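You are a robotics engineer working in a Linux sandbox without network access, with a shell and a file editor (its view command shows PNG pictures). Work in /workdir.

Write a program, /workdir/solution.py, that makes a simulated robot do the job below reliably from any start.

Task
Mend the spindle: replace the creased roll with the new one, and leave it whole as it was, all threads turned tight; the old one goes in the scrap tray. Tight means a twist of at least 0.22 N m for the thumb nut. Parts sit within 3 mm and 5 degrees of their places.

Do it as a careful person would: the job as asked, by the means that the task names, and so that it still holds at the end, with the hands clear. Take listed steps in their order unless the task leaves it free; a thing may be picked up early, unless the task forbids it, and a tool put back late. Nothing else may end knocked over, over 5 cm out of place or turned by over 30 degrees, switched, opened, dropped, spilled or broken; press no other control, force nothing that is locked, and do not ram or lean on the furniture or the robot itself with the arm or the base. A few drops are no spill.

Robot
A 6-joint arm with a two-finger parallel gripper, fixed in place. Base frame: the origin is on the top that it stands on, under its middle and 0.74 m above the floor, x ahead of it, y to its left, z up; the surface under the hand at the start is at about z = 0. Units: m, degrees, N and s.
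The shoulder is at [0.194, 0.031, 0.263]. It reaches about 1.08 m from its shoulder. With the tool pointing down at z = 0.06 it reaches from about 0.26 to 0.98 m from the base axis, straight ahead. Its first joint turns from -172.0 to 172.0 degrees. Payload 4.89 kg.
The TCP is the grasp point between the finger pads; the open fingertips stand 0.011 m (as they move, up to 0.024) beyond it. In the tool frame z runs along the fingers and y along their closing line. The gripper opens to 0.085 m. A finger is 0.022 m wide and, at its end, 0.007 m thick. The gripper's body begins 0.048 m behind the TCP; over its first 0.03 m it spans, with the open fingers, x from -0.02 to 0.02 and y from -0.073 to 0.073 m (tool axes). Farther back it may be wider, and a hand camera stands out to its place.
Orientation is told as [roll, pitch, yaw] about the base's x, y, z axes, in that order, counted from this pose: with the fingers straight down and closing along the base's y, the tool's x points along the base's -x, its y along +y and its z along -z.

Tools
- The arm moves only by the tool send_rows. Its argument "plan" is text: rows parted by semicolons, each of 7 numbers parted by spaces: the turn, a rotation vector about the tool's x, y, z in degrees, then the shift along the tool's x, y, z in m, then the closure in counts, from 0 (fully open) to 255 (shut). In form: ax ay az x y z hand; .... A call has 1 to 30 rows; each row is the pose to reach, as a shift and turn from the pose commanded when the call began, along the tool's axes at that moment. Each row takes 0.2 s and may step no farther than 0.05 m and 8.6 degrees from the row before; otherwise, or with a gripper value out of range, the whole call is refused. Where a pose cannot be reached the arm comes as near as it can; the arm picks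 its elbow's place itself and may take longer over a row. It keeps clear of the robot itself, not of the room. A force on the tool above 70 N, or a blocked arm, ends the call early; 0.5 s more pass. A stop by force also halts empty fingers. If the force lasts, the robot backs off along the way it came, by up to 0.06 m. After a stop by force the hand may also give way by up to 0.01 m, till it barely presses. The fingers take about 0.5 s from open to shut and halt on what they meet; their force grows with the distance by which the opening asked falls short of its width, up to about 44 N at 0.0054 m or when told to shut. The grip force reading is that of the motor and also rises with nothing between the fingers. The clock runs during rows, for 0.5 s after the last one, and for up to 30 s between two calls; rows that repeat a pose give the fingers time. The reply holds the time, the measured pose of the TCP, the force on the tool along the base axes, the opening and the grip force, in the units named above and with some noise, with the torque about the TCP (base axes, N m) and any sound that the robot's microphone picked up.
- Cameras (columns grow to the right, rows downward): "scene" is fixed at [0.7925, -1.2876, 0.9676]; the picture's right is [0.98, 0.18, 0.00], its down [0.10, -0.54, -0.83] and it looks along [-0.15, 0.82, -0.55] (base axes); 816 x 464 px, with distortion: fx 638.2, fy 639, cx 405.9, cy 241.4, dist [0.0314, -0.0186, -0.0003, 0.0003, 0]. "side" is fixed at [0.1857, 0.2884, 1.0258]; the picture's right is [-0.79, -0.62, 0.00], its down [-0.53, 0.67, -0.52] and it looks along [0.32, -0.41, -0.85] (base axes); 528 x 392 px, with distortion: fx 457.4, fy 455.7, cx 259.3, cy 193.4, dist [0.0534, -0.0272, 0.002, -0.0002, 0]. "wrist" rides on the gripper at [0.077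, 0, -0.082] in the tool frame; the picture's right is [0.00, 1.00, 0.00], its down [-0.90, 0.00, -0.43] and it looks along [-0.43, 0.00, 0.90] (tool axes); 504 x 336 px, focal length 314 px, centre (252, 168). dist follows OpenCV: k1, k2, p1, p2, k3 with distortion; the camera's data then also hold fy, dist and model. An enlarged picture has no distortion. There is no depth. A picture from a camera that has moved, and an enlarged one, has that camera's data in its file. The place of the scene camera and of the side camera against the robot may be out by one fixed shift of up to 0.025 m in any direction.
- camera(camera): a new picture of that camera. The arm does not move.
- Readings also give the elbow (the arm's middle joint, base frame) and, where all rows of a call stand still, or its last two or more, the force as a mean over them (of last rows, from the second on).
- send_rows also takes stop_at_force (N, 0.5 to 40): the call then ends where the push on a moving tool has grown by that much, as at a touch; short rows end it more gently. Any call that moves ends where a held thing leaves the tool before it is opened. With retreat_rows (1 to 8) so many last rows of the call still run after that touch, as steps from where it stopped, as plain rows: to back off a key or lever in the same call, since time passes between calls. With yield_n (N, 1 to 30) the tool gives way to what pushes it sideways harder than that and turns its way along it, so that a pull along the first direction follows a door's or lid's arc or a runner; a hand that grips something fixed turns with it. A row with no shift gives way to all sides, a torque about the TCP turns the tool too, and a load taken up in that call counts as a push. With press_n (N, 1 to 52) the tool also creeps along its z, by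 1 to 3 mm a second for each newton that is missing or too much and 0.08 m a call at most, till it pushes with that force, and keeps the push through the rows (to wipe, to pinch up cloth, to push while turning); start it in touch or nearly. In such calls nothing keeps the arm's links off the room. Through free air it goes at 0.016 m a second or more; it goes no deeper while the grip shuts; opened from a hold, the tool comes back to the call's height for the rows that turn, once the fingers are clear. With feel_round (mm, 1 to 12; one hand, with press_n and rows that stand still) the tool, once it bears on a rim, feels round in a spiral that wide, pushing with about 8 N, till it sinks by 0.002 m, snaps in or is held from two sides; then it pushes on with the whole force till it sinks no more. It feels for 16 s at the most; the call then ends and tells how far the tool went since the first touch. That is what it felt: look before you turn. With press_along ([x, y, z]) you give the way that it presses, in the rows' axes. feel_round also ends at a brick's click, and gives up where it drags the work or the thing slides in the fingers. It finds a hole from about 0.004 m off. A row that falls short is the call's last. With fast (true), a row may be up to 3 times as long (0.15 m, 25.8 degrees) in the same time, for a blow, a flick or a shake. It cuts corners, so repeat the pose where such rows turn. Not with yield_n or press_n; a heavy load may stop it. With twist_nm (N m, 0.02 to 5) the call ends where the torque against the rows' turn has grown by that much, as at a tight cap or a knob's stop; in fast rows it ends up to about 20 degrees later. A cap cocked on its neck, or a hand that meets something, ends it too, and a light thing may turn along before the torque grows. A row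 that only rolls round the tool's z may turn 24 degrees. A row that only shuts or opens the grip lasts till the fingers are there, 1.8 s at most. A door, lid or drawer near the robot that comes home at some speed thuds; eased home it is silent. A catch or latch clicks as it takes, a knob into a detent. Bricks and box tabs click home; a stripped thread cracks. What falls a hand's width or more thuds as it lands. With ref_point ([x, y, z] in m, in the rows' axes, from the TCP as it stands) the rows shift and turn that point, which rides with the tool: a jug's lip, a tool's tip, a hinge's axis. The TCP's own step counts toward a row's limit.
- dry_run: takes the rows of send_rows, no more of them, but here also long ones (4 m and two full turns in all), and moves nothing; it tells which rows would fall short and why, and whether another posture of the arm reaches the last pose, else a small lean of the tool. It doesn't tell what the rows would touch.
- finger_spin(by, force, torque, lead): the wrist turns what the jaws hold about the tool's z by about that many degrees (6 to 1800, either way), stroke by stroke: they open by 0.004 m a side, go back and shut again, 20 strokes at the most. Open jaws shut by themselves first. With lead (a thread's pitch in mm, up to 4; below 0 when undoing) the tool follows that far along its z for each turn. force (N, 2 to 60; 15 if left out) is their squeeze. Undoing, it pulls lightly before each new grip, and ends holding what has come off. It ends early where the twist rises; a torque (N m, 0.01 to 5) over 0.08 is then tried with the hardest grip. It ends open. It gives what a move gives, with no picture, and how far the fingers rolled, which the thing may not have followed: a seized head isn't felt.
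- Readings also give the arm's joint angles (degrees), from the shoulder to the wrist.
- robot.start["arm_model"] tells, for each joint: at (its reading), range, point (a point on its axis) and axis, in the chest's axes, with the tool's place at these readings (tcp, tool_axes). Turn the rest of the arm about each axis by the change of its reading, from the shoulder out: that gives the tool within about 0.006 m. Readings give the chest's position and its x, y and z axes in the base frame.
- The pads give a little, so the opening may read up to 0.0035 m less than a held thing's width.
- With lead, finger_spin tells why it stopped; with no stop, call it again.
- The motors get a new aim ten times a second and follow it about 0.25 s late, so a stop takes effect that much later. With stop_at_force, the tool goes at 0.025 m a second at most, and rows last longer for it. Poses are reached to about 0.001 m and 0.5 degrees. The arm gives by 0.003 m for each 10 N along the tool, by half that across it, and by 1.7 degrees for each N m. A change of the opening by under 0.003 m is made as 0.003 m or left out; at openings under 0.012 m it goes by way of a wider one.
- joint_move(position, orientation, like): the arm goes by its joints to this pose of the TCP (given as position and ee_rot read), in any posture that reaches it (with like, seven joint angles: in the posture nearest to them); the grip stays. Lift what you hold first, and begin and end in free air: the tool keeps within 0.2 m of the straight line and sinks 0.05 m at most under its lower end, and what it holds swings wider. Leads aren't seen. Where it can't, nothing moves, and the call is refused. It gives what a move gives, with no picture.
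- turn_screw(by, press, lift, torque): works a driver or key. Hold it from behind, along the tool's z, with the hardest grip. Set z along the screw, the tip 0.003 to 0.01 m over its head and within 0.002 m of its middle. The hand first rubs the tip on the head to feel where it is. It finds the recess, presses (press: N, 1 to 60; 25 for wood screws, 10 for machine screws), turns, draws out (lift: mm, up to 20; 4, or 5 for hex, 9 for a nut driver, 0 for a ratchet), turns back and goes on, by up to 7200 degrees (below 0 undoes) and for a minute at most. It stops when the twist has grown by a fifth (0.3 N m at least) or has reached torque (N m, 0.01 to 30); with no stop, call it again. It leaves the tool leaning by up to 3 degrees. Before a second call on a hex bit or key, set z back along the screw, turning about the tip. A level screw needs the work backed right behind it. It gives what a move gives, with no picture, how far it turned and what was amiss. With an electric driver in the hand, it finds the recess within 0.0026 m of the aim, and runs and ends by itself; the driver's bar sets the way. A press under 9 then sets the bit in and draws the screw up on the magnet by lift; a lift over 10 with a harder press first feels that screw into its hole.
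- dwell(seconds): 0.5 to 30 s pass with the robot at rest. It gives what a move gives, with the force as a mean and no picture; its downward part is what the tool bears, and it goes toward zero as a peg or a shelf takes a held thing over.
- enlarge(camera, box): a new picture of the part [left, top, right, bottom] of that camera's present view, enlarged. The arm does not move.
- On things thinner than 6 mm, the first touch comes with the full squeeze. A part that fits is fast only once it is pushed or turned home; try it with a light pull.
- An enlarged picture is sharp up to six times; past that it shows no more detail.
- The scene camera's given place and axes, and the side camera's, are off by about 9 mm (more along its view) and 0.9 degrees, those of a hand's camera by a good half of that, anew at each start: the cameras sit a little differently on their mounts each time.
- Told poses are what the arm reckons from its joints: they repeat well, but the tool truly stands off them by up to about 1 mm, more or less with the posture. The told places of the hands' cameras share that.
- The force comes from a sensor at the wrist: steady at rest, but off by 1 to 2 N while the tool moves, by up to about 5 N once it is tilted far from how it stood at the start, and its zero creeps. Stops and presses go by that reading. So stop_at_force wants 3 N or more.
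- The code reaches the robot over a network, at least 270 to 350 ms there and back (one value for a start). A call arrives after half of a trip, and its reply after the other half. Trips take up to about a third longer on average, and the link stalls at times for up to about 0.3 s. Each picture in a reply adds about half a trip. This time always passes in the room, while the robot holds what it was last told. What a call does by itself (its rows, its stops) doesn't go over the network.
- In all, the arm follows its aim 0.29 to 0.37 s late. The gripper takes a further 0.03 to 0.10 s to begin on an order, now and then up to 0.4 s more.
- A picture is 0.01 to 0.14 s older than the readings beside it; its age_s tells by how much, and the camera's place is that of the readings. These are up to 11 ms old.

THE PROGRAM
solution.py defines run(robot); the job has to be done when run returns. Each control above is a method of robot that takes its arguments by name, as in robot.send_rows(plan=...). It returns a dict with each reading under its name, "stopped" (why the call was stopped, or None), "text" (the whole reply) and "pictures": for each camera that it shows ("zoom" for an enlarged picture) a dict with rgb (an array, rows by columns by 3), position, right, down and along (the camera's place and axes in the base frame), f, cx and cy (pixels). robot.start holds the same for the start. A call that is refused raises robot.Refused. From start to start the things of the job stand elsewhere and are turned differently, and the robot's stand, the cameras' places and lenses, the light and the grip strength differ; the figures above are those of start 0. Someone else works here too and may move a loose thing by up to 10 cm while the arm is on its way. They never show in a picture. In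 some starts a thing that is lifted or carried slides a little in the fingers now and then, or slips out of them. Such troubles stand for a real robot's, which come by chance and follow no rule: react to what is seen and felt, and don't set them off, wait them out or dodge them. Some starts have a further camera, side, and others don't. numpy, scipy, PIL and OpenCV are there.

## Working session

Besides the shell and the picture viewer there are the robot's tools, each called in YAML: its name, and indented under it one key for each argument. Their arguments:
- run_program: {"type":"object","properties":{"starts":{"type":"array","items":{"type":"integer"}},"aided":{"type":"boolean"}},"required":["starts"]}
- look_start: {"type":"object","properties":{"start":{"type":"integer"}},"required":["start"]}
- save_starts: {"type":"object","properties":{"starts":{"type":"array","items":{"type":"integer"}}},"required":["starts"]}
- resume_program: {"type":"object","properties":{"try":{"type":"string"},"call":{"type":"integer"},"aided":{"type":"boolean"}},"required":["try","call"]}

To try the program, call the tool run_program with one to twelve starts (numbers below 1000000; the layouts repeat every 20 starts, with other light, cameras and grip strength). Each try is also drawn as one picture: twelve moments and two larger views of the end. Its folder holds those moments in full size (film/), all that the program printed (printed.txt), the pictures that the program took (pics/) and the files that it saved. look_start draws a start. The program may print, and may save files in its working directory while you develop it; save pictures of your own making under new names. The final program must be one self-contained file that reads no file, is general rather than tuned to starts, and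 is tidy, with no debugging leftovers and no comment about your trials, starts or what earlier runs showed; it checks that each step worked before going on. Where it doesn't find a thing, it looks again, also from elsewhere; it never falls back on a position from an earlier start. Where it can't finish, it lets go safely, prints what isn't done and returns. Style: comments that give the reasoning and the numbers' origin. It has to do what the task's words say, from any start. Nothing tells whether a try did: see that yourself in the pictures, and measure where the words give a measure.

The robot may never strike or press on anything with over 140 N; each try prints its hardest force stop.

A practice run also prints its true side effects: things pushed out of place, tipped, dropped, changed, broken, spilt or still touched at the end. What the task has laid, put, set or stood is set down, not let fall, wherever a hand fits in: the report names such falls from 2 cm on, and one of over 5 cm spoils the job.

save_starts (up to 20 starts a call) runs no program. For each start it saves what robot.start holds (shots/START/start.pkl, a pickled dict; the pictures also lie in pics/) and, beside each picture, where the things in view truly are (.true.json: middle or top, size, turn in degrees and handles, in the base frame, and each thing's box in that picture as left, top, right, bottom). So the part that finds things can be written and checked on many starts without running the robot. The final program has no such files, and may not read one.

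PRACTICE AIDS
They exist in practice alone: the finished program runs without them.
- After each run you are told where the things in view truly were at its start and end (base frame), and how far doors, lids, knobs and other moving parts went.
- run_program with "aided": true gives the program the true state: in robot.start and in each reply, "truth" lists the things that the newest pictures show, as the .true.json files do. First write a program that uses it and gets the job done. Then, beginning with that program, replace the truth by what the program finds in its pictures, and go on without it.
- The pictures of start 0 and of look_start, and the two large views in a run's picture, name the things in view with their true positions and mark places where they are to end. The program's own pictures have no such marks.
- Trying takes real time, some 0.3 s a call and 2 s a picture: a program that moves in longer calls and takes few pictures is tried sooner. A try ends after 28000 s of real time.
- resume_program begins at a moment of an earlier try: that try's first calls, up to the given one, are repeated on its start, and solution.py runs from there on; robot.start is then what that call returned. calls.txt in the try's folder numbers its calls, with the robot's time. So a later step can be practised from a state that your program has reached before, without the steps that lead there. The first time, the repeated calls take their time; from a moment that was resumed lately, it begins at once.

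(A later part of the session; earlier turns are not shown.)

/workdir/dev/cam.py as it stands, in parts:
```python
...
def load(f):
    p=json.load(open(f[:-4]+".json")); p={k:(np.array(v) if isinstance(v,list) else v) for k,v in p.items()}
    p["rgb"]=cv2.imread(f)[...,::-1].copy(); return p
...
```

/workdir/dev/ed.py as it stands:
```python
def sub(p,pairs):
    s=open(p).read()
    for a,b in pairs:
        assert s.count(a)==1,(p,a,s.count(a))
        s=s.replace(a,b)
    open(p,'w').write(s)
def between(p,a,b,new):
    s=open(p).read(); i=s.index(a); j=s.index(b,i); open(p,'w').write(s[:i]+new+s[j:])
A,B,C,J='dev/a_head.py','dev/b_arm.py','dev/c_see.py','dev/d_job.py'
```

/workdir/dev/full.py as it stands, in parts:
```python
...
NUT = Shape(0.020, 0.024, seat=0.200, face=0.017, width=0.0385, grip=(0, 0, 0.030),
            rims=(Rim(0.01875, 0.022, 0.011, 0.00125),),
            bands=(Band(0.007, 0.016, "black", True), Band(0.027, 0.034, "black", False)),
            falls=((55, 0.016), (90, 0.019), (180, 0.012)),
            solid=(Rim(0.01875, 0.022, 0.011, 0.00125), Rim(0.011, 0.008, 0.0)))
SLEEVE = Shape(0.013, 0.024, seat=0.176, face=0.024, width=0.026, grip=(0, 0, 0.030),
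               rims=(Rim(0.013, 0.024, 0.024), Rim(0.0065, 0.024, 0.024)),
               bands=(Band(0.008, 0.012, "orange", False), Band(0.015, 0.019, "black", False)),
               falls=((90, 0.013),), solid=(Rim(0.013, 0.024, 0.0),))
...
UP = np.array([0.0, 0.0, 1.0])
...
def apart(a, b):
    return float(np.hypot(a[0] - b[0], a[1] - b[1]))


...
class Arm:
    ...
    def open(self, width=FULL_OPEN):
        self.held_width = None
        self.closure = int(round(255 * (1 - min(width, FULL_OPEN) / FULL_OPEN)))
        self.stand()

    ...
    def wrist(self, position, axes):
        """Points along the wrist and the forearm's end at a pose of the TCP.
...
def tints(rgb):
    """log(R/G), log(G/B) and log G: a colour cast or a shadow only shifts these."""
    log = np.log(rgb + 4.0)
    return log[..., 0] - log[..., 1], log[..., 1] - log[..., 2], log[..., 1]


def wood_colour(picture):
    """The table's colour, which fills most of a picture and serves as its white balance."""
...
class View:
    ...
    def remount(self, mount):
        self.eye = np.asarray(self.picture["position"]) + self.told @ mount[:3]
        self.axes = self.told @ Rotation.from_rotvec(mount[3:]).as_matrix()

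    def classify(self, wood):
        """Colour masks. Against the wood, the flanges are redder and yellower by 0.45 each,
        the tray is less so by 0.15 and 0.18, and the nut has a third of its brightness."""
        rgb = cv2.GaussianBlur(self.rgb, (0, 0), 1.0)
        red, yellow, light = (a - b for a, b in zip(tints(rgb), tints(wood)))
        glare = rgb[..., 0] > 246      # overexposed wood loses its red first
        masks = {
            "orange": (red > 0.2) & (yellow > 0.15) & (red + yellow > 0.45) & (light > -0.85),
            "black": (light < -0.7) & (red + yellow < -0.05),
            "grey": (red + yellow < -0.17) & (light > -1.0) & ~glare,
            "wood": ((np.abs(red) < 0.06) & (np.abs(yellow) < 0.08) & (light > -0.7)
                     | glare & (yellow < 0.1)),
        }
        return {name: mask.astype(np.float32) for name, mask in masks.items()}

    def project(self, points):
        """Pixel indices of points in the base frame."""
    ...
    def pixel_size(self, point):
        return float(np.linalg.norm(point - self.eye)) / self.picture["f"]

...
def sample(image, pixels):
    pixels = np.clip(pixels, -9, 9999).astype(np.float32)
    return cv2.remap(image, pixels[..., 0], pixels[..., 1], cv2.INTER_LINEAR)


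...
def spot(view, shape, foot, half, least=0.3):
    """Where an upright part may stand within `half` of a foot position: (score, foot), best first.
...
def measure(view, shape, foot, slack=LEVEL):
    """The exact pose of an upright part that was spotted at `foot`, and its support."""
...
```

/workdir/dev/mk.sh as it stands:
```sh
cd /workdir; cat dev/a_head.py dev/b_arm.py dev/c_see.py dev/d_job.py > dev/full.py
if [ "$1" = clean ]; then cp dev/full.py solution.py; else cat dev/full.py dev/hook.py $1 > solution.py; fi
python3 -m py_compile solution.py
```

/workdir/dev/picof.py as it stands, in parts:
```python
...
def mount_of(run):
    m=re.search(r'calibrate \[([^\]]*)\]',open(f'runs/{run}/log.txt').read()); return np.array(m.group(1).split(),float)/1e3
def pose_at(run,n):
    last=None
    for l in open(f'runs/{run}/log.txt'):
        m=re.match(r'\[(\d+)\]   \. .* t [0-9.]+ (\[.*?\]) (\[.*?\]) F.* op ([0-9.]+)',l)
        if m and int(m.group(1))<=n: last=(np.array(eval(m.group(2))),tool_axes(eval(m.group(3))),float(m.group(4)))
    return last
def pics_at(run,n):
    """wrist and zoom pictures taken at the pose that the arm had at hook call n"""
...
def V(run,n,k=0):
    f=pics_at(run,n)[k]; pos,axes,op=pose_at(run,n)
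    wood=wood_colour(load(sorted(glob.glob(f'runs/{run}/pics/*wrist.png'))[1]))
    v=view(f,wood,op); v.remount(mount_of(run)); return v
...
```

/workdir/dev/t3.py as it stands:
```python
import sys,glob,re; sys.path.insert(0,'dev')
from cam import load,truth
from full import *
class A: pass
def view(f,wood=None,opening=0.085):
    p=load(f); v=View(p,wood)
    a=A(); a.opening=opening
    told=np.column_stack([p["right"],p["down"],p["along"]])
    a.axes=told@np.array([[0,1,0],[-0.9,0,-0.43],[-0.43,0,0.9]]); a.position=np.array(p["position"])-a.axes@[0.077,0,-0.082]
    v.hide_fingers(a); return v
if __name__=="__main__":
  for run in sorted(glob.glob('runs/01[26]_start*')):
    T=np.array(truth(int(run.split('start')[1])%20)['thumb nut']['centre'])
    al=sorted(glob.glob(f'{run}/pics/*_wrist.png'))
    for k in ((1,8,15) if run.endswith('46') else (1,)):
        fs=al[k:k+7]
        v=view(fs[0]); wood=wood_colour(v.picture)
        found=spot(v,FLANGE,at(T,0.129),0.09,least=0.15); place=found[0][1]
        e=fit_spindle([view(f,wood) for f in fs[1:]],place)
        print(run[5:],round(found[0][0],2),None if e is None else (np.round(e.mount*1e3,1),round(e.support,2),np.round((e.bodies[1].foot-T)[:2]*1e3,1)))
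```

View /workdir/m.png

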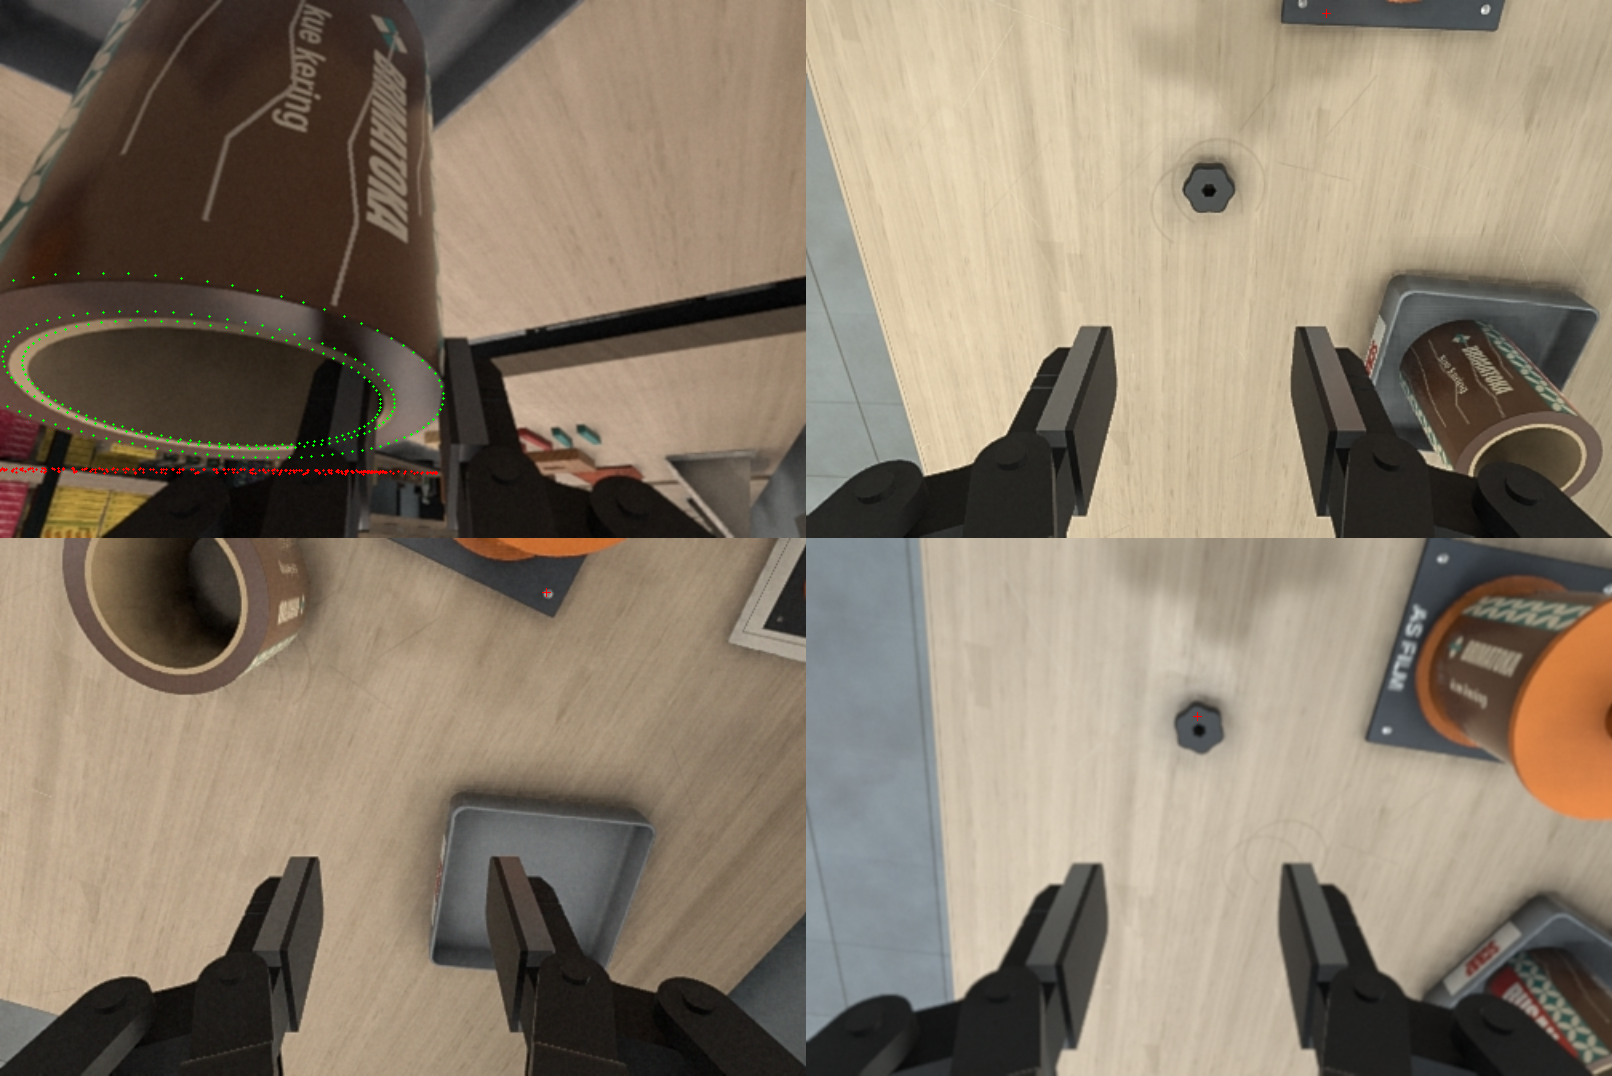

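```bash
cd /workdir; cat > dev/t9.py <<'E'
import sys; sys.path.insert(0,'dev')
from picof import *
import full,pickle,os
cases=[]
for run in sorted(x[5:] for x in glob.glob('runs/03[23]_*')+['runs/029_start60']):
    for l in open(f'runs/{run}/log.txt'):
        m=re.match(r'\[(\d+)\] (?:recognise|locate) (thumb nut|brake sleeve) (?:at )?\[(.*?)\] .*?err \[(.*?)\] tilt 0',l)
        if not m: continue
        n=int(m.group(1)); foot=np.array(m.group(3).split(),float); err=np.array(m.group(4).split(),float)
        if np.abs(err).max()>20: continue
        cases.append((run,n,NUT if m.group(2)=='thumb nut' else SLEEVE,foot))
data=[]
for run,n,shape,foot in cases:
    fs=pics_at(run,n); k=[i for i,f in enumerate(fs) if 'wrist' in f][0]
    v=V(run,n,k); z=V(run,n,min(k+1,len(fs)-1))
    b,s=max((measure(z,shape,foot+[x,y,0]) for x in (-.006,0,.006) for y in (-.006,0,.006)),key=lambda r:r[1])
    if s<0.45: continue
    wood=wood_colour(load(sorted(glob.glob(f'runs/{run}/pics/*wrist.png'))[1]))
    data.append((run,n,shape is NUT,b.foot,fs[k],wood,pose_at(run,n)[2]))
pickle.dump(data,open('dev/small.pkl','wb'))
rows=[]
for run,n,nut,foot,f,wood,op in data:
    if not nut: continue
    v=view(f,wood,op); v.remount(mount_of(run))
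    a=np.linspace(0,6.28,24); P=foot+np.column_stack([0.012*np.cos(a),0.012*np.sin(a),0*a+0.024])
    rgb=np.median(sample(v.rgb,v.project(P)[None])[0],axis=0); r,y,l=(p-q for p,q in zip(tints(rgb),tints(wood)))
    rows.append((round(l,2),round(r+y,2),run[4:],n))
rows.sort(reverse=True); print(len(data),rows[:12]); print(sorted(rows,key=lambda r:-r[1])[:8])
E
python3 dev/t9.py | sed 's/np.float[0-9]*//g'
```

```text
124 [((0.01), (0.01), 'start69', 228), ((0.01), (0.0), 'start66', 248), ((-0.61), (-0.27), 'start72', 230), ((-0.65), (-0.23), 'start64', 233), ((-0.65), (-0.23), 'start62', 203), ((-0.69), (-0.25), 'start58', 208), ((-0.71), (-0.24), 'start66', 218), ((-0.71), (-0.25), 'start67', 216), ((-0.71), (-0.26), 'start69', 198), ((-0.72), (-0.23), 'start63', 208), ((-0.73), (-0.26), 'start65', 235), ((-0.74), (-0.23), 'start70', 214)]
[((0.01), (0.01), 'start69', 228), ((0.01), (0.0), 'start66', 248), ((-0.65), (-0.23), 'start64', 233), ((-0.65), (-0.23), 'start62', 203), ((-0.72), (-0.23), 'start63', 208), ((-0.74), (-0.23), 'start70', 214), ((-0.74), (-0.23), 'start68', 269), ((-0.71), (-0.24), 'start66', 218)]
```

```bash
cd /workdir; cat > dev/t10.py <<'E'
import sys; sys.path.insert(0,'dev')
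from picof import *
import full,pickle
data=pickle.load(open('dev/small.pkl','rb'))
res={}
for run,n,nut,foot,f,wood,op in data:
    if (run[-2:],n) in (('69',228),('66',248)): continue
    v=view(f,wood,op); v.remount(mount_of(run)); shape=NUT if nut else SLEEVE
    rgb=cv2.GaussianBlur(v.rgb,(0,0),1.0); r,y,l=(a-b for a,b in zip(tints(rgb),tints(wood)))
    for name,m in (('old',(l<-0.7)&(r+y<-0.05)),('a',(l<-0.4)&(r+y<-0.1)),('b',(l<-0.45)&(r+y<-0.05)),('c',((l<-0.7)&(r+y<-0.05))|((l<-0.4)&(r+y<-0.15)))):
        v.colours['black']=m.astype(np.float32)
        h=spot(v,shape,foot,0.16 if foot[2]<0.01 else 0.012,least=0.05)
        good=[x for x in h if apart(x[1],foot)<0.012]; bad=[x[0] for x in h if apart(x[1],foot)>0.02]
        res.setdefault((nut,name),[]).append((good[0][0] if good else 0,apart(good[0][1],foot)*1e3 if good else 99,max(bad+[0])))
for k,v in sorted(res.items()):
    v=np.array(v); print(k,len(v),'score',np.round(np.sort(v[:,0])[:5],2),'err',np.round(np.sort(v[:,1])[-5:],1),'false',np.round(np.sort(v[:,2])[-4:],2))
E
python3 dev/t10.py
```

```text
(False, 'a') 63 score [0.11 0.32 0.33 0.58 0.6 ] err [0.6 0.8 1.1 1.1 1.7] false [0.34 0.4  0.43 0.43]
(False, 'b') 63 score [0.11 0.32 0.33 0.58 0.6 ] err [0.6 0.8 1.1 1.1 1.7] false [0.34 0.4  0.43 0.43]
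(False, 'c') 63 score [0.11 0.32 0.33 0.58 0.6 ] err [0.6 0.8 1.1 1.1 1.7] false [0.34 0.4  0.43 0.43]
(False, 'old') 63 score [0.11 0.32 0.33 0.58 0.6 ] err [0.6 0.8 1.1 1.1 1.7] false [0.37 0.4  0.43 0.43]
(True, 'a') 59 score [0.97 0.99 0.99 1.   1.  ] err [2.5 2.6 2.7 2.7 4.1] false [0.8  0.81 0.81 0.81]
(True, 'b') 59 score [0.96 0.98 1.   1.   1.  ] err [2.4 2.4 2.4 2.5 2.7] false [0.8 0.8 0.8 0.8]
(True, 'c') 59 score [0.96 0.99 1.   1.   1.  ] err [2.2 2.2 2.2 2.7 4.1] false [0.8  0.8  0.8  0.81]
(True, 'old') 59 score [0.37 0.39 0.39 0.59 0.76] err [2.8 5.  7.2 7.3 7.9] false [0.76 0.77 0.77 0.78]
```

```bash
cd /workdir; python3 - <<'E'
import sys; sys.path.insert(0,'dev')
from ed import *
sub(C,[('"black": (light < -0.7) & (red + yellow < -0.05),','"black": (light < -0.45) & (red + yellow < -0.05),'),
("and the nut has a third of its brightness.","and the nut has half its brightness at most.")])
E
sh dev/mk.sh; cat > dev/t10.py <<'E'
import sys; sys.path.insert(0,'dev')
from picof import *
import full,pickle
data=pickle.load(open('dev/small.pkl','rb'))
res=[]
for run,n,nut,foot,f,wood,op in data:
    if nut: continue
    v=view(f,wood,op); v.remount(mount_of(run))
    h=spot(v,SLEEVE,foot,0.16 if foot[2]<0.01 else 0.012,least=0.05)
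    good=[x for x in h if apart(x[1],foot)<0.012]; bad=[x for x in h if apart(x[1],foot)>0.02]
    res.append((good[0][0],run,n,foot,v,f,bad[:1]))
res.sort(key=lambda r:r[0]); ims=[]
for s,run,n,foot,v,f,bad in res[:6]:
    print(round(s,2),run,n,np.round(foot,3),f[-13:],[(round(a,2)) for a,b in bad])
    c=v.project(foot+UP*0.024).astype(int); h=int(0.04/v.pixel_size(foot)); im=cv2.getRectSubPix(v.rgb,(2*h,2*h),(float(c[0]),float(c[1])))
    ims.append(cv2.resize(im.astype(np.uint8)[...,::-1],(260,260),interpolation=cv2.INTER_CUBIC))
cv2.imwrite('m.png',np.hstack(ims))
E
python3 dev/t10.py
```

```text
0.11 032_start58 204 [ 0.523 -0.113  0.176] 198_wrist.png []
0.32 029_start60 203 [ 0.559 -0.149  0.176] 163_wrist.png []
0.33 033_start68 266 [ 0.559 -0.149  0.176] 211_wrist.png []
0.58 033_start65 217 [0.219 0.418 0.176] 241_wrist.png []
0.6 033_start70 60 [ 0.453 -0.255  0.176] 073_wrist.png []
0.61 033_start64 57 [ 0.559 -0.218  0.176] 069_wrist.png []
```

View /workdir/m.png

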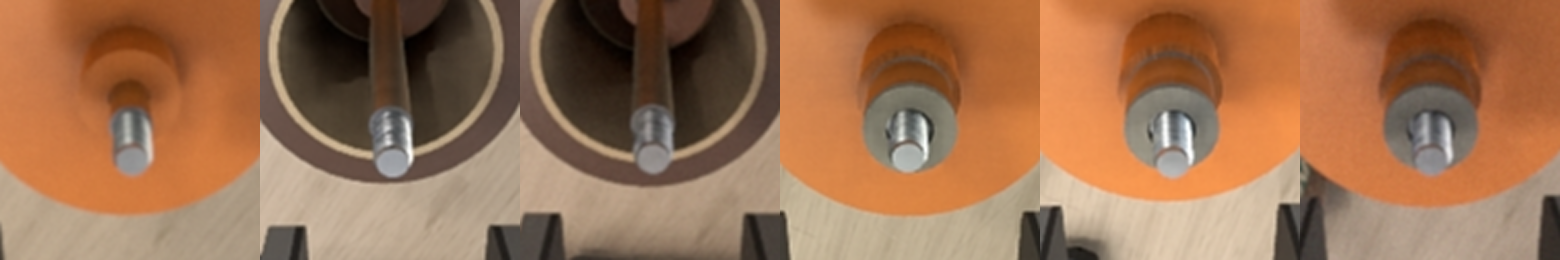

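```bash
cd /workdir; wc -l dev/*.py; cat dev/mk.sh; cat dev/a_head.py dev/b_arm.py
```

```text
   119 dev/a_head.py
   159 dev/b_arm.py
   379 dev/c_see.py
    32 dev/cal.py
    19 dev/cam.py
   652 dev/d_job.py
    19 dev/e1.py
    21 dev/e10.py
    12 dev/e11.py
    11 dev/e2.py
    46 dev/e3.py
    29 dev/e4.py
    27 dev/e5.py
    23 dev/e6.py
    10 dev/e7.py
    15 dev/e8.py
    12 dev/e9.py
     9 dev/ed.py
  1309 dev/full.py
    50 dev/geo.py
    97 dev/hook.py
    47 dev/lib0.py
    14 dev/mont.py
    34 dev/picof.py
    10 dev/t1.py
    17 dev/t10.py
     3 dev/t2.py
    20 dev/t3.py
    18 dev/t4.py
    15 dev/t5.py
    12 dev/t6.py
    13 dev/t7.py
    24 dev/t8.py
    28 dev/t9.py
    55 dev/vis0.py
    23 dev/x1.py
    30 dev/x2.py
    21 dev/x3.py
  3434 total
cd /workdir; cat dev/a_head.py dev/b_arm.py dev/c_see.py dev/d_job.py > dev/full.py
if [ "$1" = clean ]; then cp dev/full.py solution.py; else cat dev/full.py dev/hook.py $1 > solution.py; fi
python3 -m py_compile solution.py
"""Replace the creased roll on the film spindle.

The stack, from the base up, is: lower flange, roll, upper flange, brake sleeve, thumb nut.
The top three are taken off and parked on bare table, the rolls are exchanged, and the stack is
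rebuilt. Loose things may be moved or may shift in the fingers, so each is looked at just before
it is gripped, while it is held, and after it is let go.

Units: m, degrees, N. A part's "foot" is the middle of its underside.
"""
from collections import namedtuple
from contextlib import suppress
from dataclasses import dataclass, replace
from itertools import product

import cv2
import numpy as np
from scipy.optimize import least_squares
from scipy.spatial.transform import Rotation

# ---------------------------------------------------------------------------------------------
# The parts. Radii and heights were measured in calibrated close-up pictures and by touch.
# ---------------------------------------------------------------------------------------------

# A cylinder whose outline shows in pictures; with top = bottom it is a plain circle. `lobes` is
# the depth of the thumb nut's six waves.
Rim = namedtuple("Rim", "radius top bottom lobes", defaults=(0.0,))

# A ring on a part's face, from above, that has (or must not have) a colour of View.colours.
Band = namedtuple("Band", "inner outer colour wanted")


@dataclass(frozen=True)
class Shape:
    radius: float       # overall
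    height: float
    seat: float         # height of its foot in the finished stack
    face: float         # height over the foot of the face by which it is found
    rims: tuple
    bands: tuple
    width: float        # the gripper's reading when it is held
    grip: tuple         # the TCP from the foot: ahead, to the left, up
    lean: float = 0.0   # of the hand, about the closing line, when it is held upright
    falls: tuple = ()   # other ways in which it rests: (tilt, height of its middle)
    solid: tuple = ()   # the rims that show then


# The small parts are held from above, with the fingertips 6 to 8 mm over whatever is under them.
NUT = Shape(0.020, 0.024, seat=0.200, face=0.017, width=0.0385, grip=(0, 0, 0.030),
            rims=(Rim(0.01875, 0.022, 0.011, 0.00125),),
            bands=(Band(0.007, 0.016, "black", True), Band(0.027, 0.034, "black", False)),
            falls=((55, 0.016), (90, 0.019), (180, 0.012)),
            solid=(Rim(0.01875, 0.022, 0.011, 0.00125), Rim(0.011, 0.008, 0.0)))
SLEEVE = Shape(0.013, 0.024, seat=0.176, face=0.024, width=0.026, grip=(0, 0, 0.030),
               rims=(Rim(0.013, 0.024, 0.024), Rim(0.0065, 0.024, 0.024)),
               bands=(Band(0.008, 0.012, "orange", False), Band(0.015, 0.019, "black", False)),
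               falls=((90, 0.013),), solid=(Rim(0.013, 0.024, 0.0),))
FLANGE = Shape(0.060, 0.047, seat=0.129, face=0.021, width=0.032, grip=(0, 0, 0.050),
               rims=(Rim(0.0597, 0.021, 0.016), Rim(0.016, 0.047, 0.047),
                     Rim(0.0065, 0.047, 0.047)),
               bands=(Band(0.035, 0.056, "orange", True), Band(0.065, 0.080, "orange", False)))
# A roll is wider than the jaws open, so it is pinched by its 14 mm wall. The rod stands 71 mm
# over a seated roll, just where an upright hand has its knuckles; leant back by 35 degrees about
# the closing line, the hand passes beside the rod and the pads still lie along the wall.
ROLL = Shape(0.052, 0.120, seat=0.025, face=0.120, width=0.0167, grip=(-0.0065, 0.0435, 0.123),
             lean=35.0,
             rims=(Rim(0.041, 0.120, 0.120), Rim(0.0378, 0.120, 0.120), Rim(0.052, 0.120, 0.120)),
             bands=(Band(0.043, 0.050, "wood", False), Band(0.043, 0.050, "orange", False)),
             falls=((90, 0.052),), solid=(Rim(0.052, 0.120, 0.0),))

ROD_TOP = 0.216
ROD_RADIUS = 0.006
PLATE_RADIUS = 0.106     # half the diagonal of the spindle's 0.15 m base plate
TRAY_HALF = 0.085        # outside; it is 0.164 m square inside
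TRAY_FLOOR = 0.004
TRAY_RIM = 0.036
LEAFLET_TOP = 0.265      # the tallest thing on the table
PITCH_MM = 1.5           # M10 thread, about six turns long
NUT_START = 0.209        # the nut's foot where it rests on the thread's first turn
TIGHT = 0.22             # N m, from the task
TORQUE = 0.4             # N m aimed at: the nut then holds about 0.35, a safe margin over TIGHT

FALLEN = 30              # a part that is tilted by more does not stand on its foot
TRAVEL_Z = 0.31          # the fingertips, 0.024 m under the TCP, clear everything
UP = np.array([0.0, 0.0, 1.0])


class Unfinished(Exception):
    """The job cannot go on; the message tells why."""


class Lost(Exception):
    """The part in hand has slipped out, or has to be let go; it is looked for and taken anew."""


def turned(yaw, vector):
    """A vector given as (ahead, left, up) of a hand with this yaw, in the base axes."""
    return Rotation.from_euler("z", yaw, degrees=True).apply(np.asarray(vector, float))


def at(place, z):
    return np.array([place[0], place[1], z])


def unit(vector):
    return vector / np.linalg.norm(vector)


def apart(a, b):
    return float(np.hypot(a[0] - b[0], a[1] - b[1]))


def bearing(place):
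    return float(np.degrees(np.arctan2(place[1], place[0])))


def nearest_angle(angle, to):
    return to + (angle - to + 180.0) % 360.0 - 180.0


# ---------------------------------------------------------------------------------------------
# The arm
# ---------------------------------------------------------------------------------------------

FULL_OPEN = 0.085


def tool_axes(angles):
    """The tool's axes (columns) for [roll, pitch, yaw]."""
    return Rotation.from_euler("xyz", angles, degrees=True).as_matrix() @ np.diag([-1.0, 1, -1])


def hand_axes(yaw, lean):
    """The tool's axes when it points `lean` degrees from straight down, toward `yaw`."""
    return tool_axes([0.0, -lean, yaw])


def fingertip(opening):
    """How far the fingertips stand beyond the TCP (found by touching the table)."""
    return float(np.interp(opening, [0.014, 0.026, 0.039, 0.055, 0.085],
                           [0.0244, 0.0237, 0.0225, 0.020, 0.011]))


class Arm:
    """Moves in the base frame on top of the robot's tool-relative rows."""

    def __init__(self, robot):
        self.robot = robot
        self.state = robot.start
        self.closure = 0
        self.held_width = None     # while a part is held, every move checks that it still is

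    @property
    def position(self):
        return np.array(self.state["position"], float)

    @property
    def angles(self):
        """[roll, pitch, yaw], the yaw unwound as the last joint really stands."""
        roll, pitch, yaw = self.state["ee_rot"]
        joints = self.state["joint angles"]
        return np.array([roll, pitch, nearest_angle(yaw, joints[0] - joints[-1])])

    @property
    def axes(self):
        return tool_axes(self.state["ee_rot"])

    @property
    def opening(self):
        return self.state["opening"]

    def note(self, reply):
        """Keeps a reply's readings; tells whether the call was stopped early."""
        self.state = reply
        if "leant on something" in reply["text"]:
            raise Unfinished("the arm has met something")
        if self.held_width is not None and (self.opening < 0.5 * self.held_width
                                            or "left the tool" in reply["text"]):
            self.held_width = None
            raise Lost
        return bool(reply["stopped"])

    def plan(self, poses):
        """Rows for poses given as (position, tool axes)."""
        here, axes = self.position, self.axes
        rows = []
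        for position, goal in poses:
            turn = Rotation.from_matrix(axes.T @ goal).as_rotvec(degrees=True)
            shift = axes.T @ (position - here)
            rows.append(" ".join(f"{v:.5f}" for v in (*turn, *shift)) + f" {self.closure}")
        return "; ".join(rows)

    def send(self, poses, **options):
        return self.note(self.robot.send_rows(plan=self.plan(poses), **options))

    def stand(self, rows=2, **options):
        return self.send([(self.position, self.axes)] * rows, **options)

    def follow(self, corners):
        """Through free air by straight legs; corners are (position, yaw, lean).

        Rows step 0.04 m or 7.5 degrees at most, and the first and last two are shorter.
        """
        path = np.array([np.r_[self.position, self.angles]]
                        + [np.r_[position, 0.0, -lean, yaw] for position, yaw, lean in corners])
        legs = np.diff(path, axis=0)
        lengths = np.maximum(np.linalg.norm(legs[:, :3], axis=1) / 0.04,
                             np.linalg.norm(legs[:, 3:], axis=1) / 7.5)
        marks = np.r_[0.0, np.cumsum(lengths + 1e-6)]
        count = int(marks[-1]) + 3
        steps = np.minimum(3, np.minimum(np.arange(count) + 1, count - np.arange(count)))
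        along = np.cumsum(steps) / steps.sum() * marks[-1]
        rows = np.column_stack([np.interp(along, marks, column) for column in path.T])
        for first in range(0, count, 30):
            if self.send([(row[:3], tool_axes(row[3:])) for row in rows[first:first + 30]]):
                raise Unfinished(f"the arm was stopped on its way ({self.state['stopped']})")

    def travel(self, position, yaw, lean=0.0, over=TRAVEL_Z):
        """Up to the height `over`, across, and down to the position."""
        here = self.position
        self.follow([(at(here, max(over, here[2])), self.angles[2], -self.angles[1]),
                     (at(position, max(over, position[2])), yaw, lean), (position, yaw, lean)])

    def settle(self, position, yaw, lean):
        """Trims the pose: a move ends up to 1 mm and 0.5 degrees off."""
        for _ in range(3):
            if (np.linalg.norm(position - self.position) < 0.0007
                    and np.abs(self.angles - [0, -lean, yaw]).max() < 0.5):
                break
            self.follow([(position, yaw, lean)])

    def feel_to(self, goal, force, step=0.005):
        """Straight to a position; True if a touch of `force` ended it sooner.

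        A stop takes effect 0.3 s late and the arm gives 3 mm for 10 N, so a touch grows by about
        25 N more with steps of 5 mm, and by 10 N with steps of 2 mm.
        """
        while True:
            way = goal - self.position
            count = int(np.linalg.norm(way) / step) + 1
            poses = [(self.position + way * (k + 1) / count, self.axes)
                     for k in range(min(count, 30))]
            if self.send(poses, stop_at_force=force):
                return True
            if count <= 30:
                return False

    def feel(self, z, force, step=0.005):
        """The same, straight up or down to the height z."""
        return self.feel_to(at(self.position, z), force, step)

    def open(self, width=FULL_OPEN):
        self.held_width = None
        self.closure = int(round(255 * (1 - min(width, FULL_OPEN) / FULL_OPEN)))
        self.stand()

    def shut(self):
        self.closure = 255
        self.stand(3)

    def reaches(self, position, yaw, lean):
        reply = self.robot.dry_run(plan=self.plan([(position, hand_axes(yaw, lean))]))
        return "every row is in reach" in reply["text"]

    def wrist(self, position, axes):
        """Points along the wrist and the forearm's end at a pose of the TCP.

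        From the arm's model: the last two axes cross 0.242 m behind the TCP, 0.134 m to the left
        of the arm's plane; the third last lies 0.1 m from there, level, and is 0.127 m long.
        """
        start = self.robot.start
        base = np.add(start["chest position"], start["arm_model"]["point"][0])
        last = position - 0.242 * axes[:, 2]
        plane = bearing(last - base) - np.degrees(np.arcsin(0.134 / max(apart(last, base), 0.134)))
        left = turned(plane, [0, 1, 0])
        bend = last + 0.1 * unit(np.cross(left, axes[:, 2]))
        end = bend - 0.127 * left
        forearm = unit(base + 0.25 * UP - end)      # as flat as it ever lies
        return np.array([last, *np.linspace(bend, end, 4), end + 0.06 * forearm])
```

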